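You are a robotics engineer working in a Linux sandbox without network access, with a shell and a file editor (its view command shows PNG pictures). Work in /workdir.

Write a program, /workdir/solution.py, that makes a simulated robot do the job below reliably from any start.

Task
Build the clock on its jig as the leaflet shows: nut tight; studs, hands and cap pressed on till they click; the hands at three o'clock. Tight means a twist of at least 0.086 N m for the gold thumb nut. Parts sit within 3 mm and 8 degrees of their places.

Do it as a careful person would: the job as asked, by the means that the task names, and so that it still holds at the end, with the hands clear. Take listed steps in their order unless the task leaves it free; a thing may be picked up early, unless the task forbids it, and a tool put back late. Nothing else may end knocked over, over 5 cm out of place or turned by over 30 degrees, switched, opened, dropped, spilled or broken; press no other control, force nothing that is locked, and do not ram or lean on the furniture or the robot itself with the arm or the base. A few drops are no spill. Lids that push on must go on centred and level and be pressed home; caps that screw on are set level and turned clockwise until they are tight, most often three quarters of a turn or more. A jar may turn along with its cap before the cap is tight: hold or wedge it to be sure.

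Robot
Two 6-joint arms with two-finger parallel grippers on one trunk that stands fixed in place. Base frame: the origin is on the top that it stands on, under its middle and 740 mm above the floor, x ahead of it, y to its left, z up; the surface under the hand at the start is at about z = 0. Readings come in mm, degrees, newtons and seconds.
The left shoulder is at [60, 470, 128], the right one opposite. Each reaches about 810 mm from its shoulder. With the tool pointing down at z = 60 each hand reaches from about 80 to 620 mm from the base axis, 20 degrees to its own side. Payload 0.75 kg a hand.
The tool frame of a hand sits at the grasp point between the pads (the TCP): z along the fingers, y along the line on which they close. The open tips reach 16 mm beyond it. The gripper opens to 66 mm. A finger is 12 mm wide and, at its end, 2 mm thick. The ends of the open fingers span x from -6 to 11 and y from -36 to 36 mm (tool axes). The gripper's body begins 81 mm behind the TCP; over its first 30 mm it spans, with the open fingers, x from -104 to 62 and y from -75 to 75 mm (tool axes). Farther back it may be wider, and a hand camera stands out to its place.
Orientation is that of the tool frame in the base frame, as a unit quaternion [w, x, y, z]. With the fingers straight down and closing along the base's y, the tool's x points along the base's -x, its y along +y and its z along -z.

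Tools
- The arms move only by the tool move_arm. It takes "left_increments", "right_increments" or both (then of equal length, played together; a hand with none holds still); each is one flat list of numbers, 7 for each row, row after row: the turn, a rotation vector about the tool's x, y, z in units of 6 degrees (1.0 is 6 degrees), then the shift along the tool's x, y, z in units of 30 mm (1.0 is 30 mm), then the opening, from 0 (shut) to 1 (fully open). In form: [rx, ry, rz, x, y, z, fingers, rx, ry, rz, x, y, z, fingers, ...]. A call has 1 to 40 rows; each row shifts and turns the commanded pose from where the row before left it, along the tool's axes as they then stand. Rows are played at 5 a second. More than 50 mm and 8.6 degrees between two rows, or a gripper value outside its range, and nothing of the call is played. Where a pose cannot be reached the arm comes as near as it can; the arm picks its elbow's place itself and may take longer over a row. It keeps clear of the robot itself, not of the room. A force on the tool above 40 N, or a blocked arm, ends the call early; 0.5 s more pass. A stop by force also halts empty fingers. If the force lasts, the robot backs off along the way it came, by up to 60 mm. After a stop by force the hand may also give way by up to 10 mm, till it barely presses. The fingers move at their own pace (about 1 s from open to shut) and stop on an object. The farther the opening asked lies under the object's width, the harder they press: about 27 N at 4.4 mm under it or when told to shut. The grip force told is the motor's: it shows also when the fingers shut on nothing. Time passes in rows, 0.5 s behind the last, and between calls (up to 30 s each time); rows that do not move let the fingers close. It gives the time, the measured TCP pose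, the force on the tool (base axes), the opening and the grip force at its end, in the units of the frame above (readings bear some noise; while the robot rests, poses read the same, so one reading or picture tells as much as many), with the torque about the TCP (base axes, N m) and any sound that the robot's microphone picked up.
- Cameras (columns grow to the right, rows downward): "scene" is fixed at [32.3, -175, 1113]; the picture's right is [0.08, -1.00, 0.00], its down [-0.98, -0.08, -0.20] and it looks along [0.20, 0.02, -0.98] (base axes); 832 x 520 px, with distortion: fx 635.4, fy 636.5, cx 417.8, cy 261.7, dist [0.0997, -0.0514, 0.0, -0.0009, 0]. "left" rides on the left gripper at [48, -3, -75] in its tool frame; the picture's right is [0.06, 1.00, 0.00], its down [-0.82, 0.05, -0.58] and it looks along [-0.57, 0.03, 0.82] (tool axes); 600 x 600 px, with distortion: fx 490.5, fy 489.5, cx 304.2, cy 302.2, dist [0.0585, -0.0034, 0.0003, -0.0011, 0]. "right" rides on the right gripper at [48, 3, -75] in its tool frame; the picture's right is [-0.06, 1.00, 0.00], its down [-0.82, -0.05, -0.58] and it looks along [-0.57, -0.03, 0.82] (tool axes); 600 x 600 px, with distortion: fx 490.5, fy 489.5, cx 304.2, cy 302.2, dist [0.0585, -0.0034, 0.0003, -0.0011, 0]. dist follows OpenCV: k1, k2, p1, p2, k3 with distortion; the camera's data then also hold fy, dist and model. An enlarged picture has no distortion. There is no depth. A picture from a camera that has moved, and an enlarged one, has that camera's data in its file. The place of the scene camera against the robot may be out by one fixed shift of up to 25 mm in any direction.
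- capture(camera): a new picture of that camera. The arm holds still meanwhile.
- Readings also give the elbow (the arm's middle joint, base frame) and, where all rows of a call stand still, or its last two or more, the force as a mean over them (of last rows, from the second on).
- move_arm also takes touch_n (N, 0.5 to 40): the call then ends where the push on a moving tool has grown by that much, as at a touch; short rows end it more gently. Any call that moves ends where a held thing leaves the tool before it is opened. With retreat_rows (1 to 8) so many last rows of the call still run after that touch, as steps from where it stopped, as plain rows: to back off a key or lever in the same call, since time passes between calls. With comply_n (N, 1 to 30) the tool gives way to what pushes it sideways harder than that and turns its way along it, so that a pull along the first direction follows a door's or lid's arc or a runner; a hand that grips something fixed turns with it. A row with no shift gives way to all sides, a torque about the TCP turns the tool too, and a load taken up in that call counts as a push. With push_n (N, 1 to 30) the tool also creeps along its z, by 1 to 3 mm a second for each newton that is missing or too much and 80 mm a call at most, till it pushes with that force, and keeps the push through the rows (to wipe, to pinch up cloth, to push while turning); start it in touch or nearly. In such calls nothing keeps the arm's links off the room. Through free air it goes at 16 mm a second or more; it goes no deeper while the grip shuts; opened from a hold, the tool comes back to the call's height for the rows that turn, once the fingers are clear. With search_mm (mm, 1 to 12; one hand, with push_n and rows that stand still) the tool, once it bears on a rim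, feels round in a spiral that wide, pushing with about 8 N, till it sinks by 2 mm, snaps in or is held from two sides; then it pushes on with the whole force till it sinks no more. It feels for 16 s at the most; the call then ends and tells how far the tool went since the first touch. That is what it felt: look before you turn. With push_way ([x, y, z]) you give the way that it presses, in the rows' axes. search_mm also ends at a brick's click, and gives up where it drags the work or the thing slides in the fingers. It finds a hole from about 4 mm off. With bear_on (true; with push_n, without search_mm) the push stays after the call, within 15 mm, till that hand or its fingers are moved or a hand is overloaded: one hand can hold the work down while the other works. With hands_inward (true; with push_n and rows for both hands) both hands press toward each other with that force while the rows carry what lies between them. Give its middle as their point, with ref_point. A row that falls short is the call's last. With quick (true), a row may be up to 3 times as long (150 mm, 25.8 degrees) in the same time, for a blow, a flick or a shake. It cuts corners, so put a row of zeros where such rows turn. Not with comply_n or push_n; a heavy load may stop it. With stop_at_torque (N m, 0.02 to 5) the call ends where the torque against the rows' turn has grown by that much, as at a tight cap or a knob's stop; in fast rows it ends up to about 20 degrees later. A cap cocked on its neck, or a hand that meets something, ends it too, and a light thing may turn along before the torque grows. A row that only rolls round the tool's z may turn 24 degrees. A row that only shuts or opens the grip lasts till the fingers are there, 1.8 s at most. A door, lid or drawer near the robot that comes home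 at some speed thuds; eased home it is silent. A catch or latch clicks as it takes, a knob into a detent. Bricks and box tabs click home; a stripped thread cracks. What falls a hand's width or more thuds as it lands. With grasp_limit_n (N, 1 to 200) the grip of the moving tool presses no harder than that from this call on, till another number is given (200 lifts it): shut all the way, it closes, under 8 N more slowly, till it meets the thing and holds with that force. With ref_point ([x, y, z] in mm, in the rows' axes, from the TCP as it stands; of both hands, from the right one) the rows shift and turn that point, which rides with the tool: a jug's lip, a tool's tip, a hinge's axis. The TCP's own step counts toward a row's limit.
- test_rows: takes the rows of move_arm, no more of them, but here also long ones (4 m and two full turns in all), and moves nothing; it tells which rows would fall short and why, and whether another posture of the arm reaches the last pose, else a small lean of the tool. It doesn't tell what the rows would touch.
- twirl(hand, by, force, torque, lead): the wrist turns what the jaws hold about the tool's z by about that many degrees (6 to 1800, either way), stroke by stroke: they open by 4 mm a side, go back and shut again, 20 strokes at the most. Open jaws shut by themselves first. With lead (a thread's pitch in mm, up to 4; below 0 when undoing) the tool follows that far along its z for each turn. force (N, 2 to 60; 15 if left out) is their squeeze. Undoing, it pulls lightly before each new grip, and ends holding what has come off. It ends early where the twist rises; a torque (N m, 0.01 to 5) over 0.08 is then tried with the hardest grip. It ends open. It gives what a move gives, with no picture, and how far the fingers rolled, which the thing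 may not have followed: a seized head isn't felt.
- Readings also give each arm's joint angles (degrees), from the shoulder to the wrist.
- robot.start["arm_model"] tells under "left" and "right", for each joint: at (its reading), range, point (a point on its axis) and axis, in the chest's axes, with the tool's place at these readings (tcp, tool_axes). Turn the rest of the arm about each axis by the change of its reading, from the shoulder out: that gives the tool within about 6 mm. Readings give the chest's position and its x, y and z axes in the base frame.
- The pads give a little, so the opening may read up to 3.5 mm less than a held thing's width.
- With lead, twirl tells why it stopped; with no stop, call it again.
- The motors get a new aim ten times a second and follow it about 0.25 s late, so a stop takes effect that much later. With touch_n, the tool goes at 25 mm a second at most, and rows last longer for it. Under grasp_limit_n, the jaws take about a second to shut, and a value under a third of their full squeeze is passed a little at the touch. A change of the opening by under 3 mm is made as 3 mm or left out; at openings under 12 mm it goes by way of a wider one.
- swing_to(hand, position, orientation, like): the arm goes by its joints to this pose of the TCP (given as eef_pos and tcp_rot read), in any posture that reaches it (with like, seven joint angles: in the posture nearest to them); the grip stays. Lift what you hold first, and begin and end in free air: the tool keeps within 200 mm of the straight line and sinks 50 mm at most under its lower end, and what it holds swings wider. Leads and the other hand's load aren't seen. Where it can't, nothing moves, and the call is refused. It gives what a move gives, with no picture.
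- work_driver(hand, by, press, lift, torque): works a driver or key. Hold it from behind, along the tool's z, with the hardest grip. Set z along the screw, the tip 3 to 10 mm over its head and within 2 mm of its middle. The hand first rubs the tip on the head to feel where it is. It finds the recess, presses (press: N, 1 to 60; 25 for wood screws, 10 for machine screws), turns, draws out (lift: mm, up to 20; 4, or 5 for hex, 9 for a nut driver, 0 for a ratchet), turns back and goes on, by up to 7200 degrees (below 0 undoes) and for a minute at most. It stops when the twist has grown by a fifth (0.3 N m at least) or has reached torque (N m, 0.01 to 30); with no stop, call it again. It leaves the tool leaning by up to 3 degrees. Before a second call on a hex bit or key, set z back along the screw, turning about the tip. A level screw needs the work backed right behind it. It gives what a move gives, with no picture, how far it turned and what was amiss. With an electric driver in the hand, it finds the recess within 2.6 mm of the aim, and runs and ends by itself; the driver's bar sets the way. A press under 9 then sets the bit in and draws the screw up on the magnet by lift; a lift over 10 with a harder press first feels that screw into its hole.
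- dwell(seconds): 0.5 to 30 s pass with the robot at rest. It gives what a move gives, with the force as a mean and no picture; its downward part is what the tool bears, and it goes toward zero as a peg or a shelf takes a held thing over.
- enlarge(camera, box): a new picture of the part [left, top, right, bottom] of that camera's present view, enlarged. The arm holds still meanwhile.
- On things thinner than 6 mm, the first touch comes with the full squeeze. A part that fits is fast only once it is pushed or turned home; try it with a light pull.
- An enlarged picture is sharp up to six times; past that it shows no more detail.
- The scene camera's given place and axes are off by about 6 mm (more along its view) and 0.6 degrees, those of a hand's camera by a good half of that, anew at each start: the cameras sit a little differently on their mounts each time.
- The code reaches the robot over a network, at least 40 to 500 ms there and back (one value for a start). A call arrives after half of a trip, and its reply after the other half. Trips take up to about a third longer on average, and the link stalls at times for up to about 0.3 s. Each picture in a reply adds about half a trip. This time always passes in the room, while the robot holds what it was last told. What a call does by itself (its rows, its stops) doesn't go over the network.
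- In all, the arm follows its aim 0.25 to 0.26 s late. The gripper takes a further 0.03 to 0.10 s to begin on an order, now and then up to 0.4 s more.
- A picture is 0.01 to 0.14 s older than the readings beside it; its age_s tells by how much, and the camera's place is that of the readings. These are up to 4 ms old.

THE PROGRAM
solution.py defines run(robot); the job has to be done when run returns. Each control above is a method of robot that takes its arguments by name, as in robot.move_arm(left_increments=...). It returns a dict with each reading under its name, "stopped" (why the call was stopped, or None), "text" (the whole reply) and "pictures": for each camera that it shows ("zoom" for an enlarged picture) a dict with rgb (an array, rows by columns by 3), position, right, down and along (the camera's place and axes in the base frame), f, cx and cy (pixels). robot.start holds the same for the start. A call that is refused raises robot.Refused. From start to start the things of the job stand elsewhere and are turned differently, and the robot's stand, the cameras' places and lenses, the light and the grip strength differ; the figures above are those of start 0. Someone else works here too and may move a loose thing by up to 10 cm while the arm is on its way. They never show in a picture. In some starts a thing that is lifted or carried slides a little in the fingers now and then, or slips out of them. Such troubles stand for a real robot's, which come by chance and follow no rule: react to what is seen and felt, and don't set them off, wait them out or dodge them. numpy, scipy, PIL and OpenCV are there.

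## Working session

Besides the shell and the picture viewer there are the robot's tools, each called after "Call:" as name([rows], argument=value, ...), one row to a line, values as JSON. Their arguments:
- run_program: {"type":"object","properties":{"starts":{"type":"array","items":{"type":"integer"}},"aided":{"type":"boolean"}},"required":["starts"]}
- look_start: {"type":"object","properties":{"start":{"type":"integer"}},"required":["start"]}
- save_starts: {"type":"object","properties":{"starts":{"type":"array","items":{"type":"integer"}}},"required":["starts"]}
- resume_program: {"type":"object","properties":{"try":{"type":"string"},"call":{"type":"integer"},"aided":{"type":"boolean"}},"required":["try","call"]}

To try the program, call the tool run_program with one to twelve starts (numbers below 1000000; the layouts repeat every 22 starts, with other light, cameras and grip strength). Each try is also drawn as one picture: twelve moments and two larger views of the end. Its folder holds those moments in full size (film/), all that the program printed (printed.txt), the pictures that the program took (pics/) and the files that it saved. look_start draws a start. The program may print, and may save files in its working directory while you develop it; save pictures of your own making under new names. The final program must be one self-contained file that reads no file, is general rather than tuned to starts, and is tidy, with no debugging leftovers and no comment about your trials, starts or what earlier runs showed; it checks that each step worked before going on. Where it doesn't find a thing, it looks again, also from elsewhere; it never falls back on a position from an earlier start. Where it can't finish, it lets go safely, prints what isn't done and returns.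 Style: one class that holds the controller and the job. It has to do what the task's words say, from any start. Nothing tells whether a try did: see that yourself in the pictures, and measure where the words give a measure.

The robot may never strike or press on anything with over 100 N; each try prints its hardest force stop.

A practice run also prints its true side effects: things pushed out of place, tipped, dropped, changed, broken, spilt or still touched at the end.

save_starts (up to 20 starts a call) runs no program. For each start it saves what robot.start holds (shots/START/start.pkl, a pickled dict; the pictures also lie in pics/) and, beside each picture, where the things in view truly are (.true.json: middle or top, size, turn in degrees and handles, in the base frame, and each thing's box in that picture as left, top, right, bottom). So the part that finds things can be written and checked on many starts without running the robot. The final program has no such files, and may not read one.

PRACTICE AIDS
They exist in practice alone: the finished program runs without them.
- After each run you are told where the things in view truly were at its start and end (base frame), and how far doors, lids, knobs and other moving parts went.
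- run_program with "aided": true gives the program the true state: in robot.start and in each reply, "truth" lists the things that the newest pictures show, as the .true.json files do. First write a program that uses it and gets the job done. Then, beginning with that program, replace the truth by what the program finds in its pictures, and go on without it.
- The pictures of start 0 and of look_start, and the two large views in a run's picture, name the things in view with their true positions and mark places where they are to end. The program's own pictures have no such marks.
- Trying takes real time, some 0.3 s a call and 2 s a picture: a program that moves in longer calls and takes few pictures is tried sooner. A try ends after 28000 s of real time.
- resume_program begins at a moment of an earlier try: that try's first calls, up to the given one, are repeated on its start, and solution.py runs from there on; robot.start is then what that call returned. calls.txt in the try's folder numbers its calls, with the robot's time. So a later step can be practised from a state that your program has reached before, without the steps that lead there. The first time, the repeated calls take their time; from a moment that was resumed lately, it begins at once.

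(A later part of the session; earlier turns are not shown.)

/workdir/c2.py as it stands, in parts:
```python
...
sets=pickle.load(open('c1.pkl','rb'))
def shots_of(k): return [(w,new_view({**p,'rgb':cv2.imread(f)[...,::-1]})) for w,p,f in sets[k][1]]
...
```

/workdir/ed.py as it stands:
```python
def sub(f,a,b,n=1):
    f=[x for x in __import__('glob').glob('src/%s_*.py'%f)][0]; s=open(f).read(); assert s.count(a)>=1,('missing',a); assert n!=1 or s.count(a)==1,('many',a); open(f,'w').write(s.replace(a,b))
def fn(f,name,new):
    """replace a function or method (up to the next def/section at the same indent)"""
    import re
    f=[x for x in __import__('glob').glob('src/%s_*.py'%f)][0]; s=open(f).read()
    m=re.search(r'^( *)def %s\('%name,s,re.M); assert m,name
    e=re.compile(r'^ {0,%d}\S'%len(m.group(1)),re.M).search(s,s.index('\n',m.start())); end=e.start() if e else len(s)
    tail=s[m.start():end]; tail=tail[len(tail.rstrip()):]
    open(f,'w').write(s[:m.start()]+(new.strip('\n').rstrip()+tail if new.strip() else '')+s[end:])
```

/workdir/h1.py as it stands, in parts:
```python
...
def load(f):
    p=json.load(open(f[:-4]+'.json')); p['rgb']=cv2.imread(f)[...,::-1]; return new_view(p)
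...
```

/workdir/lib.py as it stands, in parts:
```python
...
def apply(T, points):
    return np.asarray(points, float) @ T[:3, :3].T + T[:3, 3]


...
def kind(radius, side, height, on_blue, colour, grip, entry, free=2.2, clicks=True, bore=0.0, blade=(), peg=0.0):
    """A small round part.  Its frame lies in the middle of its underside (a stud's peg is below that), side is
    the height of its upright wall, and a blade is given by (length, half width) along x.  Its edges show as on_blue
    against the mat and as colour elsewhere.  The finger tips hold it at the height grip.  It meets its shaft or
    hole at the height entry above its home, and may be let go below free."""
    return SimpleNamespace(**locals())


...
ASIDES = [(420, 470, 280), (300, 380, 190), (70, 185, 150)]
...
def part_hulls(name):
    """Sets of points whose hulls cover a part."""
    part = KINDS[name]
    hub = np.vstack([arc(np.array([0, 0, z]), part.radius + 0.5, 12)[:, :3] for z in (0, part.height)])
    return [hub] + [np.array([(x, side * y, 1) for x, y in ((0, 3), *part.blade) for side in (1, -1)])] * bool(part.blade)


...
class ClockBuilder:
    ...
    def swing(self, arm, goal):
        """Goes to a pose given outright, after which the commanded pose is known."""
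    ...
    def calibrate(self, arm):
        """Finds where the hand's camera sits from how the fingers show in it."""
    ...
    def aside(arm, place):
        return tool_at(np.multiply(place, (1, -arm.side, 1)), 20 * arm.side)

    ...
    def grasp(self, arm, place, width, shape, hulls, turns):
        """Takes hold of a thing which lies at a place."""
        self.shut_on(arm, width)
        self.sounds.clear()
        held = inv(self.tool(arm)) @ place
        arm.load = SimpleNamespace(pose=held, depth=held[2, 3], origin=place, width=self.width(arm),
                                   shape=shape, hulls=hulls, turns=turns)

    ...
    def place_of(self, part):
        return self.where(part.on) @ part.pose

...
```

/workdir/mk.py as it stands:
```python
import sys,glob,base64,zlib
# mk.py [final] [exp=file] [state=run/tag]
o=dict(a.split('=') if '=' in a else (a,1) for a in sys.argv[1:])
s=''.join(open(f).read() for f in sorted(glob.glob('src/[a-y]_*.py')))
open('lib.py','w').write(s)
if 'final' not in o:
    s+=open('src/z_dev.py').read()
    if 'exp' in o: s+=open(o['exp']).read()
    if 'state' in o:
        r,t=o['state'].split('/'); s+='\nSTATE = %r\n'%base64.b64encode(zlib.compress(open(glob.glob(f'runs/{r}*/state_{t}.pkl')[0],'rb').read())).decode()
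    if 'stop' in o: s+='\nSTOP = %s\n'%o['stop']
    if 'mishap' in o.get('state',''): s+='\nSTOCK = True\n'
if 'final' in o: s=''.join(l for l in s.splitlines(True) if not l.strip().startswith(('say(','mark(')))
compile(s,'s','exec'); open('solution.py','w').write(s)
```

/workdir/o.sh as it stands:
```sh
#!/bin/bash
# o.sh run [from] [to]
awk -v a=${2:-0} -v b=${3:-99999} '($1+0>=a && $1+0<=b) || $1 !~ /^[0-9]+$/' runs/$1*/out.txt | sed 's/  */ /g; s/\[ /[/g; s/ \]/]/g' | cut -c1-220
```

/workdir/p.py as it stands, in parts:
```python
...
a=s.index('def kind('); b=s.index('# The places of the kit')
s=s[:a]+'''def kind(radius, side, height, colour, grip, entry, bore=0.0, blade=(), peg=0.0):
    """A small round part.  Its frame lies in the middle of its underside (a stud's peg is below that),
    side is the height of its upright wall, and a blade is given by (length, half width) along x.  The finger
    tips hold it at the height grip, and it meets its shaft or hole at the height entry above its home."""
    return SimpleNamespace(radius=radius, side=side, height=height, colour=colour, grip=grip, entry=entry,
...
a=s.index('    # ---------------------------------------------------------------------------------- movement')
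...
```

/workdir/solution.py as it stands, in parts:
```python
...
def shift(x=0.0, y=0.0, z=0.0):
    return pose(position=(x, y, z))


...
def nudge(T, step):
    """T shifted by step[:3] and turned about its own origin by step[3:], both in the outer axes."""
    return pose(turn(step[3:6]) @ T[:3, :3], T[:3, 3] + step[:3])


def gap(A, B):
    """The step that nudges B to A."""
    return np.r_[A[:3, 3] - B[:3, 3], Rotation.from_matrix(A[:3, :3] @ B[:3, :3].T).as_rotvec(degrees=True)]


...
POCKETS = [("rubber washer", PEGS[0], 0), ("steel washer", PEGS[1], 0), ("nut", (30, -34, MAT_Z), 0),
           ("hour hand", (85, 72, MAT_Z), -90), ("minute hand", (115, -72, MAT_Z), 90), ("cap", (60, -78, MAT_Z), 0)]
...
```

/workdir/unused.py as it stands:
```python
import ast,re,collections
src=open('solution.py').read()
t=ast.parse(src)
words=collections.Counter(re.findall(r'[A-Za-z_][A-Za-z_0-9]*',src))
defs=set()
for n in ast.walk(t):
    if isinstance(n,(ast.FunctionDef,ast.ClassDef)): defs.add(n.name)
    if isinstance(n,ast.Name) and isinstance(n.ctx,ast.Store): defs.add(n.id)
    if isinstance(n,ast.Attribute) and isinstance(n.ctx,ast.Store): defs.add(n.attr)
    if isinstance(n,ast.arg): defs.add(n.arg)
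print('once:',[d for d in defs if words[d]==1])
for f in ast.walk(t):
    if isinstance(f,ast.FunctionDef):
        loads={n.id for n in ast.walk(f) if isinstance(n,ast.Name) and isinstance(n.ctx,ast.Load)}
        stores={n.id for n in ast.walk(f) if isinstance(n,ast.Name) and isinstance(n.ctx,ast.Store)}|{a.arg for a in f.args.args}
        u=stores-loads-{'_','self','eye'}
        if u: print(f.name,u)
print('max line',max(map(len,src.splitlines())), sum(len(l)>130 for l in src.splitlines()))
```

```bash
cd /workdir && grep -n "tried=\[\]" -B2 -A1 src/*.py && cat >> e.py <<'E'
sub('d','for place in ASIDES[1], ASIDES[0], ASIDES[2]:','for place in (ASIDES[1], ASIDES[0]):')
sub('e','''            self.swing(arm, self.aside(arm, ASIDES[1]))
            self.calibrate(arm)''','''            self.calibrate(arm)''')
sub('a','''OPEN = 66.0
''','''FINGER_X = 3.5          # and their middle, which serves as the tool's axis here, about this far beside it
OPEN = 66.0
''')
sub('e','''            tips = apply(self.place_of(part), (0, 0, kind.grip))''','''            tips = apply(self.place_of(part), (0, 0, kind.grip - part.deeper))''')
sub('e','''        self.grasp(arm, self.place_of(part), 2 * kind.radius, shape, part_hulls(part.name), bool(kind.blade))
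''','''        try:
            self.grasp(arm, self.place_of(part), 2 * kind.radius, shape, part_hulls(part.name), bool(kind.blade))
        except Mishap:
            part.deeper += 1
            raise
''')
E
python3 e.py; python3 - <<'E'
L=[l.split() for l in open('/workdir/runs/051_start160/calls.txt')]
print(' '.join('%s:%.1f%s'%(b[0],float(b[1])-float(a[1]),b[3][0] if b[3][0]!='m' else '') for a,b in zip(L[160:320],L[161:321])))
E
grep "plan nut" runs/052_start160/out.txt; grep -i "twist" runs/052_start160/out.txt | tail -14 | cut -c1-100
```

```text
src/d_control.py-23-        self.anchors = {}
src/d_control.py-24-        self.scene = self.scene_view(robot.start["pictures"]["scene"])
src/d_control.py:25:        self.parts = [SimpleNamespace(name=name, on="mat", pose=pose(rz(yaw), place), doubt=1, placed=False, tried=[], turned=0)
src/d_control.py-26-                      for name, place, yaw in POCKETS]
162:1.0 163:1.0 164:0.8 165:1.5 166:1.4 167:0.1c 168:1.9 169:0.8s 170:2.6 171:0.1c 172:2.1 173:0.1c 174:1.8 175:1.0 176:1.0 177:1.4 178:0.1c 179:3.0 180:0.1c 181:2.1 182:0.1c 183:1.2 184:1.0 185:1.1 186:1.0 187:1.0 188:1.0 189:1.0 190:1.0 191:0.9 192:1.0 193:1.4 194:0.1c 195:1.4 196:1.0 197:1.0 198:1.2 199:1.9 200:1.8 201:1.6 202:1.6 203:0.8 204:1.9 205:8.7 206:0.1c 207:2.2 208:1.6 209:1.6 210:1.6 211:1.7 212:1.6 213:1.6 214:1.6 215:1.7 216:1.6 217:0.8 218:1.0 219:8.8 220:0.1c 221:2.0 222:1.7 223:1.8 224:1.6 225:1.8 226:1.6 227:1.8 228:1.6 229:1.7 230:1.6 231:0.8 232:1.0 233:8.8 234:0.1c 235:1.9 236:1.7 237:1.7 238:1.7 239:1.7 240:1.6 241:1.6 242:1.6 243:1.7 244:1.6 245:0.8 246:1.0 247:8.8 248:0.1c 249:2.2 250:1.6 251:1.7 252:1.8 253:1.7 254:1.6 255:1.6 256:1.7 257:1.6 258:1.7 259:0.8 260:1.0 261:8.8 262:0.1c 263:2.0 264:1.6 265:1.7 266:1.6 267:1.7 268:1.6 269:1.6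 270:1.9 271:1.6 272:1.6 273:1.0 274:1.2 275:8.8 276:0.1c 277:2.1 278:1.6 279:1.8 280:1.6 281:1.7 282:1.8 283:1.7 284:1.6 285:1.7 286:1.6 287:0.8 288:1.2 289:8.8 290:0.1c 291:1.7 292:1.2 293:1.6 294:1.7 295:1.6 296:1.6 297:1.7 298:1.6 299:1.6 300:1.7 301:1.6 302:1.6 303:1.6 304:1.7 305:0.8 306:1.0 307:1.4 308:0.1c 309:5.6 310:0.1c 311:2.3 312:0.1c 313:1.8 314:1.2 315:0.8 316:1.0 317:1.4 318:0.1c 319:4.0 320:0.1c 321:1.7
166 plan nut [24.3  0.  14.5 50.5]
```

```bash
cd /workdir && cat > e.py <<'E'
from ed import *
sub('d','''doubt=1, placed=False, tried=[], turned=0)
                      for name, place, yaw in POCKETS]''','''doubt=1, placed=False, tried=[],
                                      deeper=0, turned=0) for name, place, yaw in POCKETS]''')
E
python3 e.py; python3 mk.py final; cat > c3.py <<'E'
from c2 import *
def one(k):
    t=time.process_time(); s=shots_of(k); g=shift(-FINGER_X)@sets[k][0]; lens,m=fit_lens(g,s); t=time.process_time()-t
    rng=np.random.default_rng(int(k[0])); d=rng.normal(size=3); d*=13/norm(d)       # a far-off mount
    l2,m2=fit_lens(nudge(lens,np.r_[d,rng.normal(size=3)*0.3]),s)
    return np.r_[gap(lens,sets[k][0])[:3],m,t,norm(gap(l2,lens)[:3]),m2]
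if __name__=='__main__':
    r=np.array(Pool(6).map(one,list(sets))); o=np.load('c2.npy'); best=o[np.arange(len(o)),o[...,6:].sum(-1).argmax(1)]
    pc=lambda a:np.percentile(a,[0,5,50,95,100])
    print('vs best',pc(norm(r[:,:3]-best[:,:3],axis=1)),'match',pc(r[:,3]),'cpu',pc(r[:,4])); print('13 mm off: err',pc(r[:,5]),'match',pc(r[:,6]))
E
OMP_NUM_THREADS=1 python3 c3.py; ./o.sh 052_start160 282 306 | cut -c1-120; cp runs/045_start129/solution.py solution.py
```

```text
vs best [0.   0.   0.01 0.02 0.04] match [0.86 0.91 0.96 0.98 1.  ] cpu [ 0.46  0.49  0.63  0.71 15.14]
13 mm off: err [0.01 0.02 0.06 0.13 0.39] match [0.86 0.91 0.96 0.98 1.  ]
282 fingers 0 -> 22.4 32.8
283 496s roll/tighten r n5 tips [298.9 -181.4 56.8] err [-0.7 0.1 0.3] 0.1 F [-6 -8 0] w 22.4
283 nut 1850 lag -0.004 felt -0.027
284 498s roll/tighten r n5 tips [299.3 -181.9 56.9] err [-0.3 -0.4 0.4] 0.5 F [-6 -7 0] w 22.4
284 nut 1890 lag 0.042 felt 0.001
285 499s roll/tighten r n5 tips [299.4 -181.8 57.] err [-0.1 -0.3 0.6] 0.5 F [-6 -9 -1] w 22.4
285 nut 1930 lag 0.064 felt 0.093
286 501s roll/tighten r n5 tips [299.6 -181.5 57.] err [0.1 0.1 0.6] 0.3 F [-4 -7 -1] w 22.4
286 nut 1970 lag -0.014 felt -0.005
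287 503s roll/tighten r n5 tips [299.9 -181.9 56.5] err [0.4 -0.4 0.2] 0.5 F [8 10 0] w 22.4
287 nut 2010 lag 0.062 felt 0.053
288 504s roll/tighten r n5 tips [300.3 -181.9 57.5] err [0.8 -0.4 1.2] 0.3 F [7 8 -2] w 22.4
288 nut 2050 lag 0.056 felt 0.066
289 506s roll/tighten r n5 tips [299.9 -182.2 57.] err [0.3 -0.7 0.7] 0.3 F [8 9 -1] w 22.4
289 nut 2090 lag -0.015 felt -0.015
290 508s roll/tighten r n5 tips [299.7 -182.1 57.2] err [0.2 -0.6 0.9] 0.4 F [7 7 -2] w 22.4
290 nut 2130 lag 0.043 felt 0.057
291 509s roll/tighten r n5 tips [299.4 -182.4 56.5] err [-0.1 -0.9 0.2] 0.2 F [3 4 -3] w 22.4
291 nut 2140 lag 0.011 felt 0.046
292 510s release/tighten r n1 tips [299.4 -182.4 56.6] err [-0. 0. 0.1] 0.0 F [3 4 -2] w 22.4
293 fingers 40 -> 40.5 0.0
294 521s roll/tighten r n40 tips [298.7 -183.1 58.7] err [-0.8 -1.6 2.4] 0.5 F [2 2 0] w 40.5
295 see right dial True m0.94 n252 s1.4 [0.3 -0.3 -0.3 -0.1 -0.2 0.3] [299.6 -181.5 45.7] y-0.2 t0.1
296 523s settle/tighten r n1 tips [299.3 -181.6 57.] err [-0.2 -0. 0.7] 0.1 F [-7 -7 -1] w 40.5
297 fingers 0 -> 22.4 32.9
298 526s roll/tighten r n5 tips [299.4 -181.6 57.4] err [-0.1 -0.1 1.1] 0.3 F [1 -1 -2] w 22.4
298 nut 2150 lag 0.041 felt 0.040
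299 527s roll/tighten r n5 tips [299.4 -181.8 57.7] err [-0.1 -0.4 1.4] 0.5 F [2 -1 -1] w 22.4
299 nut 2160 lag 0.059 felt 0.054
300 529s roll/tighten r n5 tips [299.4 -182. 57.7] err [-0.1 -0.5 1.4] 0.6 F [-2 -3 -2] w 22.4
300 nut 2170 lag 0.077 felt 0.074
301 530s roll/tighten r n5 tips [299.7 -182.1 57.4] err [0.1 -0.7 1.1] 1.3 F [-3 -4 0] w 22.4
301 nut 2180 lag 0.154 felt 0.248
302 532s roll/tighten r n5 tips [299.8 -182. 57.5] err [0.2 -0.7 1.2] 1.4 F [-1 -2 -3] w 22.4
302 nut 2186 lag 0.173 felt 0.277
303 533s release/tighten r n1 tips [299.8 -182. 57.5] err [0. -0. 0.] 0.1 F [5 5 -1] w 22.4
304 fingers 36 -> 36.4 0.1
305 536s inspect/tighten r n4 tips [298.3 -183.7 77.2] err [-0.9 -0.9 1.6] 0.2 F [0 -1 -7] w 40.5
306 see right dial True m0.87 n248 s1.1 [-0.2 -0.5 -0. -0.1 -0.1 0.2] [299.6 -181.5 45.7] y-0.2 t0.1
306 LEFT nut [] m0.65 [-0.2 -0.4 -0.2 0. -0. -0.]
306 MARK 6 cpu 134
306 Traceback (most recent call last):
 File "solution.py", line 1926, in run
 main(self); mark(self, 'end')
 ~~~~^^^^^^
 File "solution.py", line 1940, in main
 self.build()
 ~~~~~~~~~~^^
 File "solution.py", line 1828, in build
 self.attempt(*step)
 ~~~~~~~~~~~~^^^^^^^
 File "solution.py", line 1897, in attempt
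 if DEV.n > STOP: raise KeyError('stop')
 ^^^^^^^^^^^^^^^^^^^^^^
KeyError: 'stop'

306 MARK fail cpu 134
```

Call:
resume_program(try="051_start160", call=304)

```text
start 160: the program ran to its end; ended at 535 s after 3 calls; force stops 0; side effects: none; picture: runs/053_start160/film.png
truly, at the start (base frame, mm): clock movement middle [434.0, 100.0, 30.0], turned 31.0 degrees; poured dial middle [197.0, 11.0, 43.0], turned -86.0 degrees; rubber washer middle [354.0, -340.0, 22.0], turned 84.0 degrees; steel washer middle [348.0, -394.0, 21.0], turned 84.0 degrees; gold thumb nut middle [342.0, -446.0, 16.0], turned 84.0 degrees; gold stud middle [240.0, -472.0, 14.0], turned 84.0 degrees; gold stud middle [291.0, -430.0, 14.0], turned 84.0 degrees; gold stud middle [205.0, -372.0, 14.0], turned 84.0 degrees; gold stud middle [199.0, -419.0, 14.0], turned 84.0 degrees; pearl stud middle [210.0, -324.0, 14.0], turned 84.0 degrees; pearl stud middle [250.0, -377.0, 14.0], turned 84.0 degrees; pearl stud middle [194.0, -467.0, 14.0], turned 84.0 degrees; pearl stud middle [301.0, -334.0, 14.0], turned 84.0 degrees; pearl stud middle [245.0, -425.0, 14.0], turned 84.0 degrees; pearl stud middle [285.0, -477.0, 14.0], turned 84.0 degrees; pearl stud middle [296.0, -382.0, 14.0], turned 84.0 degrees
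truly, at the end (base frame, mm): clock movement middle [311.0, -185.0, 57.0], turned -90.0 degrees; poured dial middle [298.0, -184.0, 49.0], turned -91.0 degrees; steel washer middle [298.0, -185.0, 53.0], turned 115.0 degrees; gold thumb nut middle [298.0, -185.0, 59.0], turned 55.0 degrees; gold stud middle [290.0, -430.0, 14.0], turned 84.0 degrees; gold stud middle [204.0, -372.0, 14.0], turned 84.0 degrees; gold stud middle [199.0, -419.0, 14.0], turned 84.0 degrees; pearl stud middle [210.0, -324.0, 14.0], turned 84.0 degrees; pearl stud middle [250.0, -377.0, 14.0], turned 84.0 degrees; pearl stud middle [194.0, -467.0, 14.0], turned 84.0 degrees; pearl stud middle [301.0, -334.0, 14.0], turned 84.0 degrees; pearl stud middle [245.0, -425.0, 14.0], turned 84.0 degrees; pearl stud middle [296.0, -382.0, 14.0], turned 84.0 degrees; pearl stud middle [255.0, -329.0, 14.0], turned 84.0 degrees; long minute hand middle [425.0, -466.0, 15.0], turned -6.0 degrees; black end cap middle [367.0, -493.0, 16.0], turned 84.0 degrees
gripping moment [-0.13, 0.25, 0.23] wrist -78.5 width 22.3
dwell moment [0.08, 0.07, 0.14] wrist -78.0 width 22.3
opened moment [-0.13, 0.17, -0.02] wrist -78.1 width 36.4
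dwell moment [-0.13, 0.19, -0.04] wrist -78.1 width 36.4
```

```bash
cd /workdir && python3 mk.py final && python3 unused.py && cp solution.py final_d.py && cp -r src src_v8 && diff final_c.py final_d.py | grep '^>'
```

```text
once: ['__init__']
kind {'height', 'radius', 'peg', 'side', 'bore', 'on_blue', 'entry', 'free', 'clicks', 'colour', 'grip', 'blade'}
max line 139 13
> FINGER_X = 3.5          # and their middle, which serves as the tool's axis here, about this far beside it
> def fit_lens(guess, shots):
>     """A hand camera's pose on its gripper, and its match, from views of the fingers at known openings."""
>     fits = []
>     for offset in sorted(itertools.product((0, -5, 5), repeat=3), key=norm):
>         lens, prior, matches = shift(*offset) @ guess, spread(3, 3, 3.5, 0.45, 0.45, 0.45), []
>         for width, view in shots:
>             fit = align(view, lambda eye: finger_outline(width), lambda step: inv(nudge(lens, step)), prior)
>             lens, prior = nudge(lens, fit.step), fit.covariance + spread(0.1, 0.1, 0.3, 0, 0, 0)
>             matches.append(fit.match)
>         fits.append((lens, np.mean(matches)))
>         if min(matches) > 0.8:
>             break
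>     return max(fits, key=lambda entry: entry[1])
> 
> 
>         self.parts = [SimpleNamespace(name=name, on="mat", pose=pose(rz(yaw), place), doubt=1, placed=False, tried=[],
>                                       deeper=0, turned=0) for name, place, yaw in POCKETS]
>         arm.lens = shift(-FINGER_X) @ inv(arm.command) @ new_view(self.reply["pictures"][name]).camera
>         for place in (ASIDES[1], ASIDES[0]):
>             self.swing(arm, self.aside(arm, place))
>             shots = [(self.fingers(arm, opening), new_view(self.call("capture", camera=arm.name)["pictures"][arm.name]))
>                      for opening in (OPEN, 14, 36)]
>             lens, match = fit_lens(arm.lens, shots)
>             if match > 0.68:
>                 arm.lens = lens
>                 return
>         raise Unfinished("the %s camera doesn't show the fingers well enough" % arm.name)
>             tips = apply(self.place_of(part), (0, 0, kind.grip - part.deeper))
>         try:
>             self.grasp(arm, self.place_of(part), 2 * kind.radius, shape, part_hulls(part.name), bool(kind.blade))
>         except Mishap:
>             part.deeper += 1
>             raise
```

Call:
run_program(starts=[164,169,170,171,172,173,174,175,176,177,178,179])

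```text
start 164: the program ran to its end; ended at 982 s after 723 calls; force stops 0; side effects: none; picture: runs/054_start164/film.png
truly, at the start (base frame, mm): clock movement middle [408.0, 87.0, 30.0], turned 7.0 degrees; poured dial middle [241.0, 14.0, 43.0], turned -66.0 degrees; rubber washer middle [335.0, -316.0, 22.0], turned 88.0 degrees; steel washer middle [333.0, -370.0, 21.0], turned 88.0 degrees; gold thumb nut middle [331.0, -422.0, 16.0], turned 88.0 degrees; gold stud middle [231.0, -457.0, 14.0], turned 88.0 degrees; gold stud middle [279.0, -410.0, 14.0], turned 88.0 degrees; gold stud middle [188.0, -359.0, 14.0], turned 88.0 degrees; gold stud middle [187.0, -407.0, 14.0], turned 88.0 degrees; pearl stud middle [190.0, -311.0, 14.0], turned 88.0 degrees; pearl stud middle [234.0, -361.0, 14.0], turned 88.0 degrees; pearl stud middle [185.0, -455.0, 14.0], turned 88.0 degrees; pearl stud middle [282.0, -314.0, 14.0], turned 88.0 degrees; pearl stud middle [233.0, -409.0, 14.0], turned 88.0 degrees; pearl stud middle [277.0, -458.0, 14.0], turned 88.0 degrees; pearl stud middle [280.0, -362.0, 14.0], turned 88.0 degrees
truly, at the end (base frame, mm): poured dial middle [298.0, -184.0, 49.0], turned -90.0 degrees; steel washer middle [298.0, -184.0, 53.0], turned 116.0 degrees; gold thumb nut middle [298.0, -184.0, 59.0], turned 96.0 degrees; gold stud middle [298.0, -251.0, 55.0], turned 100.0 degrees; gold stud middle [365.0, -184.0, 55.0], turned 173.0 degrees; gold stud middle [231.0, -184.0, 55.0], turned 127.0 degrees; gold stud middle [299.0, -117.0, 55.0], turned 58.0 degrees; pearl stud middle [332.0, -126.0, 55.0], turned 28.0 degrees; pearl stud middle [240.0, -150.0, 55.0], turned 120.0 degrees; pearl stud middle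 [356.0, -151.0, 55.0], turned -149.0 degrees; pearl stud middle [356.0, -218.0, 55.0], turned 136.0 degrees; pearl stud middle [265.0, -126.0, 55.0], turned 92.0 degrees; pearl stud middle [264.0, -242.0, 55.0], turned 116.0 degrees; pearl stud middle [331.0, -242.0, 55.0], turned 116.0 degrees; pearl stud middle [240.0, -217.0, 55.0], turned 127.0 degrees; short hour hand middle [298.0, -203.0, 69.0], turned -91.0 degrees

start 169: the program ran to its end; ended at 964 s after 700 calls; force stops 0; side effects: none; picture: runs/054_start169/film.png
truly, at the start (base frame, mm): clock movement middle [468.0, 122.0, 30.0], turned -15.0 degrees; poured dial middle [234.0, 29.0, 43.0], turned -42.0 degrees; rubber washer middle [336.0, -324.0, 22.0], turned 97.0 degrees; steel washer middle [343.0, -378.0, 21.0], turned 97.0 degrees; gold thumb nut middle [350.0, -429.0, 16.0], turned 97.0 degrees; gold stud middle [257.0, -480.0, 14.0], turned 97.0 degrees; gold stud middle [296.0, -426.0, 14.0], turned 97.0 degrees; gold stud middle [199.0, -390.0, 14.0], turned 97.0 degrees; gold stud middle [205.0, -438.0, 14.0], turned 97.0 degrees; pearl stud middle [192.0, -343.0, 14.0], turned 97.0 degrees; pearl stud middle [244.0, -385.0, 14.0], turned 97.0 degrees; pearl stud middle [211.0, -486.0, 14.0], turned 97.0 degrees; pearl stud middle [284.0, -331.0, 14.0], turned 97.0 degrees; pearl stud middle [250.0, -432.0, 14.0], turned 97.0 degrees; pearl stud middle [302.0, -474.0, 14.0], turned 97.0 degrees; pearl stud middle [290.0, -379.0, 14.0], turned 97.0 degrees
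truly, at the end (base frame, mm): clock movement middle [311.0, -185.0, 57.0], turned -90.0 degrees; poured dial middle [299.0, -185.0, 49.0], turned -89.0 degrees; steel washer middle [299.0, -185.0, 53.0], turned 120.0 degrees; gold thumb nut middle [298.0, -185.0, 59.0], turned 94.0 degrees; gold stud middle [300.0, -252.0, 55.0], turned 134.0 degrees; gold stud middle [366.0, -185.0, 55.0], turned 179.0 degrees; gold stud middle [232.0, -186.0, 55.0], turned 130.0 degrees; gold stud middle [298.0, -118.0, 55.0], turned 59.0 degrees; pearl stud middle [332.0, -127.0, 55.0], turned 37.0 degrees; pearl stud middle [241.0, -153.0, 55.0], turned 126.0 degrees; pearl stud middle [357.0, -151.0, 55.0], turned -148.0 degrees; pearl stud middle [357.0, -218.0, 55.0], turned 150.0 degrees; pearl stud middle [265.0, -128.0, 55.0], turned 90.0 degrees; pearl stud middle [266.0, -244.0, 55.0], turned 122.0 degrees; pearl stud middle [333.0, -243.0, 55.0], turned 130.0 degrees; pearl stud middle [241.0, -220.0, 55.0], turned 126.0 degrees

start 170: the program ran to its end; ended at 1054 s after 712 calls; force stops 0; side effects: none; picture: runs/054_start170/film.png
truly, at the start (base frame, mm): clock movement middle [393.0, 60.0, 30.0], turned 13.0 degrees; poured dial middle [187.0, 26.0, 43.0], turned -51.0 degrees; rubber washer middle [370.0, -371.0, 22.0], turned 83.0 degrees; steel washer middle [364.0, -425.0, 21.0], turned 83.0 degrees; gold thumb nut middle [357.0, -476.0, 16.0], turned 83.0 degrees; gold stud middle [254.0, -502.0, 14.0], turned 83.0 degrees; gold stud middle [306.0, -460.0, 14.0], turned 83.0 degrees; gold stud middle [221.0, -401.0, 14.0], turned 83.0 degrees; gold stud middle [215.0, -448.0, 14.0], turned 83.0 degrees; pearl stud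 middle [227.0, -353.0, 14.0], turned 83.0 degrees; pearl stud middle [266.0, -406.0, 14.0], turned 83.0 degrees; pearl stud middle [209.0, -496.0, 14.0], turned 83.0 degrees; pearl stud middle [318.0, -365.0, 14.0], turned 83.0 degrees; pearl stud middle [260.0, -454.0, 14.0], turned 83.0 degrees; pearl stud middle [300.0, -507.0, 14.0], turned 83.0 degrees; pearl stud middle [312.0, -412.0, 14.0], turned 83.0 degrees
truly, at the end (base frame, mm): clock movement middle [362.0, -184.0, 57.0], turned -90.0 degrees; poured dial middle [349.0, -184.0, 49.0], turned -90.0 degrees; steel washer middle [349.0, -184.0, 53.0], turned 117.0 degrees; gold thumb nut middle [349.0, -184.0, 59.0], turned 92.0 degrees; gold stud middle [349.0, -251.0, 55.0], turned 68.0 degrees; gold stud middle [416.0, -184.0, 55.0], turned 170.0 degrees; gold stud middle [282.0, -184.0, 55.0], turned 115.0 degrees; gold stud middle [349.0, -117.0, 55.0], turned 55.0 degrees; pearl stud middle [382.0, -126.0, 55.0], turned 22.0 degrees; pearl stud middle [291.0, -150.0, 55.0], turned 111.0 degrees; pearl stud middle [407.0, -151.0, 55.0], turned -160.0 degrees; pearl stud middle [407.0, -218.0, 55.0], turned 131.0 degrees; pearl stud middle [315.0, -126.0, 55.0], turned 79.0 degrees; pearl stud middle [315.0, -242.0, 55.0], turned 68.0 degrees; pearl stud middle [382.0, -242.0, 55.0], turned 111.0 degrees; pearl stud middle [291.0, -217.0, 55.0], turned 111.0 degrees

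start 171: the program ran to its end; ended at 1068 s after 743 calls; force stops 0; side effects: none; picture: runs/054_start171/film.png
truly, at the start (base frame, mm): clock movement middle [418.0, 77.0, 30.0], turned -9.0 degrees; poured dial middle [215.0, 63.0, 43.0], turned -56.0 degrees; rubber washer middle [324.0, -319.0, 22.0], turned 95.0 degrees; steel washer middle [329.0, -372.0, 21.0], turned 95.0 degrees; gold thumb nut middle [333.0, -424.0, 16.0], turned 95.0 degrees; gold stud middle [237.0, -470.0, 14.0], turned 95.0 degrees; gold stud middle [279.0, -419.0, 14.0], turned 95.0 degrees; gold stud middle [184.0, -379.0, 14.0], turned 95.0 degrees; gold stud middle [188.0, -426.0, 14.0], turned 95.0 degrees; pearl stud middle [180.0, -331.0, 14.0], turned 95.0 degrees; pearl stud middle [229.0, -375.0, 14.0], turned 95.0 degrees; pearl stud middle [192.0, -474.0, 14.0], turned 95.0 degrees; pearl stud middle [271.0, -323.0, 14.0], turned 95.0 degrees; pearl stud middle [233.0, -422.0, 14.0], turned 95.0 degrees; pearl stud middle [283.0, -466.0, 14.0], turned 95.0 degrees; pearl stud middle [275.0, -371.0, 14.0], turned 95.0 degrees
truly, at the end (base frame, mm): poured dial middle [297.0, -186.0, 49.0], turned -90.0 degrees; steel washer middle [297.0, -186.0, 53.0], turned 117.0 degrees; gold thumb nut middle [298.0, -185.0, 59.0], turned 94.0 degrees; gold stud middle [297.0, -253.0, 55.0], turned 119.0 degrees; gold stud middle [364.0, -185.0, 55.0], turned -180.0 degrees; gold stud middle [230.0, -186.0, 55.0], turned 138.0 degrees; gold stud middle [297.0, -119.0, 55.0], turned 52.0 degrees; pearl stud middle [330.0, -127.0, 55.0], turned 20.0 degrees; pearl stud middle [239.0, -152.0, 55.0], turned 146.0 degrees; pearl stud middle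 [355.0, -152.0, 55.0], turned -139.0 degrees; pearl stud middle [355.0, -219.0, 55.0], turned 147.0 degrees; pearl stud middle [263.0, -128.0, 55.0], turned 95.0 degrees; pearl stud middle [264.0, -244.0, 55.0], turned 123.0 degrees; pearl stud middle [331.0, -243.0, 55.0], turned 123.0 degrees; pearl stud middle [239.0, -219.0, 55.0], turned 134.0 degrees; short hour hand middle [298.0, -204.0, 69.0], turned -90.0 degrees

start 172: the program ran to its end; ended at 137 s after 73 calls; force stops 0; side effects: none; picture: runs/054_start172/film.png
truly, at the start (base frame, mm): clock movement middle [424.0, 107.0, 30.0], turned 1.0 degrees; poured dial middle [234.0, 17.0, 43.0], turned -101.0 degrees; rubber washer middle [332.0, -340.0, 22.0], turned 102.0 degrees; steel washer middle [343.0, -393.0, 21.0], turned 102.0 degrees; gold thumb nut middle [354.0, -443.0, 16.0], turned 102.0 degrees; gold stud middle [264.0, -501.0, 14.0], turned 102.0 degrees; gold stud middle [300.0, -444.0, 14.0], turned 102.0 degrees; gold stud middle [200.0, -416.0, 14.0], turned 102.0 degrees; gold stud middle [210.0, -463.0, 14.0], turned 102.0 degrees; pearl stud middle [190.0, -369.0, 14.0], turned 102.0 degrees; pearl stud middle [245.0, -407.0, 14.0], turned 102.0 degrees; pearl stud middle [219.0, -510.0, 14.0], turned 102.0 degrees; pearl stud middle [280.0, -350.0, 14.0], turned 102.0 degrees; pearl stud middle [255.0, -454.0, 14.0], turned 102.0 degrees; pearl stud middle [310.0, -491.0, 14.0], turned 102.0 degrees; pearl stud middle [290.0, -397.0, 14.0], turned 102.0 degrees
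truly, at the end (base frame, mm): clock movement middle [349.0, 70.0, 30.0], turned -17.0 degrees; poured dial middle [234.0, 17.0, 43.0], turned -101.0 degrees; rubber washer middle [332.0, -340.0, 22.0], turned 102.0 degrees; steel washer middle [343.0, -393.0, 21.0], turned 102.0 degrees; gold thumb nut middle [354.0, -443.0, 16.0], turned 102.0 degrees; gold stud middle [264.0, -501.0, 14.0], turned 102.0 degrees; gold stud middle [300.0, -444.0, 14.0], turned 102.0 degrees; gold stud middle [200.0, -416.0, 14.0], turned 102.0 degrees; gold stud middle [210.0, -463.0, 14.0], turned 102.0 degrees; pearl stud middle [190.0, -369.0, 14.0], turned 102.0 degrees; pearl stud middle [245.0, -407.0, 14.0], turned 102.0 degrees; pearl stud middle [219.0, -510.0, 14.0], turned 102.0 degrees; pearl stud middle [280.0, -350.0, 14.0], turned 102.0 degrees; pearl stud middle [255.0, -454.0, 14.0], turned 102.0 degrees; pearl stud middle [310.0, -491.0, 14.0], turned 102.0 degrees; pearl stud middle [290.0, -397.0, 14.0], turned 102.0 degrees
movement: it is not where it was
Stopped: the movement was not found. Not done: movement, rubber washer, dial, steel washer, nut, gold stud, pearl stud, hour hand, minute hand, cap.

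start 173: the program ran to its end; ended at 1058 s after 704 calls; force stops 0; side effects: none; picture: runs/054_start173/film.png
truly, at the start (base frame, mm): clock movement middle [481.0, 102.0, 30.0], turned 28.0 degrees; poured dial middle [221.0, 7.0, 43.0], turned -38.0 degrees; rubber washer middle [349.0, -348.0, 22.0], turned 76.0 degrees; steel washer middle [336.0, -401.0, 21.0], turned 76.0 degrees; gold thumb nut middle [323.0, -451.0, 16.0], turned 76.0 degrees; gold stud middle [218.0, -464.0, 14.0], turned 76.0 degrees; gold stud middle [274.0, -429.0, 14.0], turned 76.0 degrees; gold stud middle [196.0, -360.0, 14.0], turned 76.0 degrees; gold stud middle [185.0, -406.0, 14.0], turned 76.0 degrees; pearl stud middle [208.0, -313.0, 14.0], turned 76.0 degrees; pearl stud middle [241.0, -371.0, 14.0], turned 76.0 degrees; pearl stud middle [173.0, -453.0, 14.0], turned 76.0 degrees; pearl stud middle [297.0, -336.0, 14.0], turned 76.0 degrees; pearl stud middle [229.0, -418.0, 14.0], turned 76.0 degrees; pearl stud middle [262.0, -475.0, 14.0], turned 76.0 degrees; pearl stud middle [286.0, -382.0, 14.0], turned 76.0 degrees
truly, at the end (base frame, mm): clock movement middle [310.0, -185.0, 57.0], turned -90.0 degrees; poured dial middle [297.0, -186.0, 49.0], turned -90.0 degrees; rubber washer middle [297.0, -186.0, 44.0], turned 119.0 degrees; steel washer middle [297.0, -185.0, 53.0], turned 117.0 degrees; gold thumb nut middle [297.0, -185.0, 59.0], turned 90.0 degrees; gold stud middle [297.0, -253.0, 55.0], turned 104.0 degrees; gold stud middle [364.0, -185.0, 55.0], turned 157.0 degrees; gold stud middle [230.0, -186.0, 55.0], turned 104.0 degrees; gold stud middle [297.0, -119.0, 55.0], turned 34.0 degrees; pearl stud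 middle [330.0, -127.0, 55.0], turned 16.0 degrees; pearl stud middle [239.0, -152.0, 55.0], turned 104.0 degrees; pearl stud middle [355.0, -152.0, 55.0], turned -165.0 degrees; pearl stud middle [355.0, -219.0, 55.0], turned 124.0 degrees; pearl stud middle [263.0, -128.0, 55.0], turned 108.0 degrees; pearl stud middle [264.0, -244.0, 55.0], turned 101.0 degrees; pearl stud middle [331.0, -243.0, 55.0], turned 105.0 degrees
cap: it is not where it was

start 174: the program ran to its end; ended at 1000 s after 710 calls; force stops 0; side effects: none; picture: runs/054_start174/film.png
truly, at the start (base frame, mm): clock movement middle [419.0, 93.0, 30.0], turned 19.0 degrees; poured dial middle [228.0, 53.0, 43.0], turned -91.0 degrees; rubber washer middle [320.0, -357.0, 22.0], turned 99.0 degrees; steel washer middle [329.0, -410.0, 21.0], turned 99.0 degrees; gold thumb nut middle [337.0, -461.0, 16.0], turned 99.0 degrees; gold stud middle [245.0, -515.0, 14.0], turned 99.0 degrees; gold stud middle [283.0, -460.0, 14.0], turned 99.0 degrees; gold stud middle [185.0, -427.0, 14.0], turned 99.0 degrees; gold stud middle [192.0, -474.0, 14.0], turned 99.0 degrees; pearl stud middle [177.0, -380.0, 14.0], turned 99.0 degrees; pearl stud middle [230.0, -420.0, 14.0], turned 99.0 degrees; pearl stud middle [200.0, -522.0, 14.0], turned 99.0 degrees; pearl stud middle [268.0, -365.0, 14.0], turned 99.0 degrees; pearl stud middle [238.0, -467.0, 14.0], turned 99.0 degrees; pearl stud middle [291.0, -507.0, 14.0], turned 99.0 degrees; pearl stud middle [276.0, -412.0, 14.0], turned 99.0 degrees
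truly, at the end (base frame, mm): clock movement middle [311.0, -185.0, 57.0], turned -90.0 degrees; poured dial middle [298.0, -185.0, 49.0], turned -90.0 degrees; rubber washer middle [298.0, -185.0, 44.0], turned 116.0 degrees; steel washer middle [298.0, -185.0, 53.0], turned 117.0 degrees; gold thumb nut middle [298.0, -185.0, 59.0], turned 90.0 degrees; gold stud middle [298.0, -252.0, 55.0], turned 85.0 degrees; gold stud middle [365.0, -185.0, 55.0], turned -172.0 degrees; gold stud middle [231.0, -186.0, 55.0], turned 128.0 degrees; gold stud middle [297.0, -118.0, 55.0], turned 83.0 degrees; pearl stud middle [331.0, -127.0, 55.0], turned 39.0 degrees; pearl stud middle [240.0, -152.0, 55.0], turned 95.0 degrees; pearl stud middle [356.0, -151.0, 55.0], turned -155.0 degrees; pearl stud middle [356.0, -218.0, 55.0], turned 151.0 degrees; pearl stud middle [264.0, -127.0, 55.0], turned 95.0 degrees; pearl stud middle [265.0, -243.0, 55.0], turned 84.0 degrees; pearl stud middle [332.0, -243.0, 55.0], turned 132.0 degrees

start 175: the program ran to its end; ended at 1005 s after 729 calls; force stops 0; side effects: none; picture: runs/054_start175/film.png
truly, at the start (base frame, mm): clock movement middle [475.0, 113.0, 30.0], turned 29.0 degrees; poured dial middle [239.0, -7.0, 43.0], turned -79.0 degrees; rubber washer middle [353.0, -323.0, 22.0], turned 91.0 degrees; steel washer middle [354.0, -377.0, 21.0], turned 91.0 degrees; gold thumb nut middle [354.0, -429.0, 16.0], turned 91.0 degrees; gold stud middle [255.0, -468.0, 14.0], turned 91.0 degrees; gold stud middle [301.0, -420.0, 14.0], turned 91.0 degrees; gold stud middle [208.0, -373.0, 14.0], turned 91.0 degrees; gold stud middle [209.0, -421.0, 14.0], turned 91.0 degrees; pearl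 stud middle [208.0, -325.0, 14.0], turned 91.0 degrees; pearl stud middle [254.0, -372.0, 14.0], turned 91.0 degrees; pearl stud middle [209.0, -469.0, 14.0], turned 91.0 degrees; pearl stud middle [300.0, -324.0, 14.0], turned 91.0 degrees; pearl stud middle [255.0, -420.0, 14.0], turned 91.0 degrees; pearl stud middle [301.0, -468.0, 14.0], turned 91.0 degrees; pearl stud middle [300.0, -372.0, 14.0], turned 91.0 degrees
truly, at the end (base frame, mm): clock movement middle [361.0, -185.0, 57.0], turned -90.0 degrees; poured dial middle [348.0, -184.0, 49.0], turned -90.0 degrees; steel washer middle [348.0, -184.0, 53.0], turned 120.0 degrees; gold thumb nut middle [348.0, -185.0, 59.0], turned 101.0 degrees; gold stud middle [348.0, -251.0, 55.0], turned 118.0 degrees; gold stud middle [415.0, -184.0, 55.0], turned 171.0 degrees; gold stud middle [281.0, -184.0, 55.0], turned 103.0 degrees; gold stud middle [348.0, -117.0, 55.0], turned 39.0 degrees; pearl stud middle [381.0, -126.0, 55.0], turned 31.0 degrees; pearl stud middle [290.0, -151.0, 55.0], turned 119.0 degrees; pearl stud middle [406.0, -151.0, 55.0], turned -144.0 degrees; pearl stud middle [406.0, -218.0, 55.0], turned 142.0 degrees; pearl stud middle [314.0, -126.0, 55.0], turned 91.0 degrees; pearl stud middle [314.0, -242.0, 55.0], turned 119.0 degrees; pearl stud middle [381.0, -242.0, 55.0], turned 123.0 degrees; pearl stud middle [290.0, -218.0, 55.0], turned 118.0 degrees

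start 176: the program ran to its end; ended at 1103 s after 697 calls; force stops 0; side effects: none; picture: runs/054_start176/film.png
truly, at the start (base frame, mm): clock movement middle [436.0, 119.0, 30.0], turned -3.0 degrees; poured dial middle [261.0, -19.0, 43.0], turned -41.0 degrees; rubber washer middle [340.0, -316.0, 22.0], turned 98.0 degrees; steel washer middle [347.0, -369.0, 21.0], turned 98.0 degrees; gold thumb nut middle [354.0, -421.0, 16.0], turned 98.0 degrees; gold stud middle [261.0, -471.0, 14.0], turned 98.0 degrees; gold stud middle [300.0, -418.0, 14.0], turned 98.0 degrees; gold stud middle [203.0, -382.0, 14.0], turned 98.0 degrees; gold stud middle [209.0, -430.0, 14.0], turned 98.0 degrees; pearl stud middle [196.0, -335.0, 14.0], turned 98.0 degrees; pearl stud middle [248.0, -376.0, 14.0], turned 98.0 degrees; pearl stud middle [216.0, -478.0, 14.0], turned 98.0 degrees; pearl stud middle [288.0, -323.0, 14.0], turned 98.0 degrees; pearl stud middle [255.0, -424.0, 14.0], turned 98.0 degrees; pearl stud middle [307.0, -465.0, 14.0], turned 98.0 degrees; pearl stud middle [294.0, -370.0, 14.0], turned 98.0 degrees
truly, at the end (base frame, mm): clock movement middle [311.0, -185.0, 57.0], turned -90.0 degrees; poured dial middle [297.0, -186.0, 49.0], turned -89.0 degrees; steel washer middle [298.0, -185.0, 53.0], turned 117.0 degrees; gold thumb nut middle [298.0, -185.0, 59.0], turned 97.0 degrees; gold stud middle [298.0, -253.0, 55.0], turned 122.0 degrees; gold stud middle [364.0, -185.0, 55.0], turned 179.0 degrees; gold stud middle [230.0, -186.0, 55.0], turned 145.0 degrees; gold stud middle [296.0, -119.0, 55.0], turned 83.0 degrees; pearl stud middle [330.0, -127.0, 55.0], turned 38.0 degrees; pearl stud middle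 [239.0, -153.0, 55.0], turned 126.0 degrees; pearl stud middle [355.0, -152.0, 55.0], turned -148.0 degrees; pearl stud middle [356.0, -219.0, 55.0], turned 150.0 degrees; pearl stud middle [263.0, -128.0, 55.0], turned 89.0 degrees; pearl stud middle [264.0, -244.0, 55.0], turned 126.0 degrees; pearl stud middle [331.0, -243.0, 55.0], turned 126.0 degrees; pearl stud middle [239.0, -220.0, 55.0], turned 128.0 degrees

start 177: the program ran to its end; ended at 906 s after 683 calls; force stops 0; side effects: none; picture: runs/054_start177/film.png
truly, at the start (base frame, mm): clock movement middle [426.0, 31.0, 30.0], turned -1.0 degrees; poured dial middle [265.0, 35.0, 43.0], turned -68.0 degrees; rubber washer middle [353.0, -338.0, 22.0], turned 93.0 degrees; steel washer middle [356.0, -392.0, 21.0], turned 93.0 degrees; gold thumb nut middle [358.0, -444.0, 16.0], turned 93.0 degrees; gold stud middle [261.0, -486.0, 14.0], turned 93.0 degrees; gold stud middle [305.0, -436.0, 14.0], turned 93.0 degrees; gold stud middle [211.0, -392.0, 14.0], turned 93.0 degrees; gold stud middle [213.0, -440.0, 14.0], turned 93.0 degrees; pearl stud middle [209.0, -344.0, 14.0], turned 93.0 degrees; pearl stud middle [257.0, -390.0, 14.0], turned 93.0 degrees; pearl stud middle [215.0, -488.0, 14.0], turned 93.0 degrees; pearl stud middle [300.0, -340.0, 14.0], turned 93.0 degrees; pearl stud middle [259.0, -438.0, 14.0], turned 93.0 degrees; pearl stud middle [307.0, -484.0, 14.0], turned 93.0 degrees; pearl stud middle [303.0, -388.0, 14.0], turned 93.0 degrees
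truly, at the end (base frame, mm): clock movement middle [362.0, -185.0, 57.0], turned -90.0 degrees; poured dial middle [349.0, -185.0, 49.0], turned -90.0 degrees; steel washer middle [348.0, -185.0, 53.0], turned 118.0 degrees; gold thumb nut middle [349.0, -185.0, 59.0], turned 92.0 degrees; gold stud middle [349.0, -252.0, 55.0], turned 93.0 degrees; gold stud middle [416.0, -185.0, 55.0], turned 170.0 degrees; gold stud middle [282.0, -185.0, 55.0], turned 125.0 degrees; gold stud middle [349.0, -118.0, 55.0], turned 53.0 degrees; pearl stud middle [382.0, -127.0, 55.0], turned 17.0 degrees; pearl stud middle [291.0, -151.0, 55.0], turned 121.0 degrees; pearl stud middle [407.0, -151.0, 55.0], turned -157.0 degrees; pearl stud middle [407.0, -218.0, 55.0], turned 145.0 degrees; pearl stud middle [315.0, -127.0, 55.0], turned 93.0 degrees; pearl stud middle [315.0, -243.0, 55.0], turned 112.0 degrees; pearl stud middle [382.0, -243.0, 55.0], turned 125.0 degrees; pearl stud middle [291.0, -218.0, 55.0], turned 121.0 degrees

start 178: the program ran to its end; ended at 965 s after 743 calls; force stops 0; side effects: none; picture: runs/054_start178/film.png
truly, at the start (base frame, mm): clock movement middle [524.0, 109.0, 30.0], turned -15.0 degrees; poured dial middle [208.0, -68.0, 43.0], turned -65.0 degrees; rubber washer middle [341.0, -339.0, 22.0], turned 96.0 degrees; steel washer middle [347.0, -393.0, 21.0], turned 96.0 degrees; gold thumb nut middle [353.0, -445.0, 16.0], turned 96.0 degrees; gold stud middle [259.0, -493.0, 14.0], turned 96.0 degrees; gold stud middle [299.0, -440.0, 14.0], turned 96.0 degrees; gold stud middle [203.0, -403.0, 14.0], turned 96.0 degrees; gold stud middle [208.0, -451.0, 14.0], turned 96.0 degrees; pearl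 stud middle [197.0, -355.0, 14.0], turned 96.0 degrees; pearl stud middle [248.0, -398.0, 14.0], turned 96.0 degrees; pearl stud middle [213.0, -498.0, 14.0], turned 96.0 degrees; pearl stud middle [289.0, -345.0, 14.0], turned 96.0 degrees; pearl stud middle [254.0, -446.0, 14.0], turned 96.0 degrees; pearl stud middle [305.0, -488.0, 14.0], turned 96.0 degrees; pearl stud middle [294.0, -393.0, 14.0], turned 96.0 degrees
truly, at the end (base frame, mm): clock movement middle [361.0, -185.0, 57.0], turned -90.0 degrees; poured dial middle [347.0, -186.0, 49.0], turned -89.0 degrees; rubber washer middle [347.0, -185.0, 44.0], turned 116.0 degrees; steel washer middle [347.0, -185.0, 53.0], turned 113.0 degrees; gold thumb nut middle [348.0, -185.0, 59.0], turned 83.0 degrees; gold stud middle [348.0, -253.0, 55.0], turned 97.0 degrees; gold stud middle [414.0, -185.0, 55.0], turned 174.0 degrees; gold stud middle [280.0, -187.0, 55.0], turned 113.0 degrees; gold stud middle [346.0, -119.0, 55.0], turned 61.0 degrees; pearl stud middle [380.0, -127.0, 55.0], turned 22.0 degrees; pearl stud middle [289.0, -153.0, 55.0], turned 129.0 degrees; pearl stud middle [405.0, -151.0, 55.0], turned -142.0 degrees; pearl stud middle [406.0, -218.0, 55.0], turned 145.0 degrees; pearl stud middle [313.0, -128.0, 55.0], turned 93.0 degrees; pearl stud middle [315.0, -244.0, 55.0], turned 96.0 degrees; pearl stud middle [382.0, -243.0, 55.0], turned 129.0 degrees

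start 179: the program ran to its end; ended at 899 s after 704 calls; force stops 0; side effects: none; picture: runs/054_start179/film.png
truly, at the start (base frame, mm): clock movement middle [423.0, 90.0, 30.0], turned -31.0 degrees; poured dial middle [201.0, -24.0, 43.0], turned -85.0 degrees; rubber washer middle [335.0, -353.0, 22.0], turned 95.0 degrees; steel washer middle [340.0, -407.0, 21.0], turned 95.0 degrees; gold thumb nut middle [344.0, -458.0, 16.0], turned 95.0 degrees; gold stud middle [249.0, -505.0, 14.0], turned 95.0 degrees; gold stud middle [291.0, -453.0, 14.0], turned 95.0 degrees; gold stud middle [195.0, -414.0, 14.0], turned 95.0 degrees; gold stud middle [199.0, -462.0, 14.0], turned 95.0 degrees; pearl stud middle [190.0, -366.0, 14.0], turned 95.0 degrees; pearl stud middle [240.0, -410.0, 14.0], turned 95.0 degrees; pearl stud middle [203.0, -509.0, 14.0], turned 95.0 degrees; pearl stud middle [282.0, -358.0, 14.0], turned 95.0 degrees; pearl stud middle [245.0, -457.0, 14.0], turned 95.0 degrees; pearl stud middle [295.0, -501.0, 14.0], turned 95.0 degrees; pearl stud middle [286.0, -406.0, 14.0], turned 95.0 degrees
truly, at the end (base frame, mm): clock movement middle [311.0, -185.0, 57.0], turned -90.0 degrees; poured dial middle [298.0, -185.0, 49.0], turned -90.0 degrees; rubber washer middle [299.0, -185.0, 44.0], turned 116.0 degrees; steel washer middle [298.0, -185.0, 53.0], turned 118.0 degrees; gold thumb nut middle [298.0, -185.0, 59.0], turned 94.0 degrees; gold stud middle [298.0, -252.0, 55.0], turned 95.0 degrees; gold stud middle [365.0, -185.0, 55.0], turned -177.0 degrees; gold stud middle [231.0, -185.0, 55.0], turned 127.0 degrees; gold stud middle [299.0, -118.0, 55.0], turned 67.0 degrees; pearl stud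 middle [332.0, -127.0, 55.0], turned 50.0 degrees; pearl stud middle [241.0, -151.0, 55.0], turned 87.0 degrees; pearl stud middle [357.0, -152.0, 55.0], turned -159.0 degrees; pearl stud middle [356.0, -219.0, 55.0], turned 147.0 degrees; pearl stud middle [265.0, -127.0, 55.0], turned 72.0 degrees; pearl stud middle [265.0, -243.0, 55.0], turned 95.0 degrees; pearl stud middle [332.0, -243.0, 55.0], turned 123.0 degrees
```

```bash
cd /workdir && ls runs/054_start172/pics | grep -v json | tail -n +24 | tr '\n' ' '; python3 - <<'E'
import cv2,numpy as np,glob
t=[]
for f in [f for f in sorted(glob.glob('runs/054_start172/pics/*.png')) if int(f.split('/')[-1][:3])>=57][:6]:
    im=cv2.imread(f); im=cv2.resize(im,(480,300),interpolation=cv2.INTER_AREA); im=np.clip(im*1.5,0,255).astype('uint8')
    cv2.putText(im,f.split('/')[-1],(4,20),0,0.7,(0,255,255),2); t.append(im)
while len(t)%3: t.append(0*t[0])
cv2.imwrite('v/a.png',np.vstack([np.hstack(t[i:i+3]) for i in range(0,len(t),3)]))
E
```

```text
048_right.png 051_right.png 053_right.png 058_right.png 062_zoom.png 063_zoom.png 064_zoom.png 065_zoom.png 066_scene.png 067_zoom.png 068_zoom.png 069_zoom.png 073_scene.png 074_zoom.png 075_zoom.png 079_scene.png 080_zoom.png 081_zoom.png 085_scene.png 086_zoom.png 
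```

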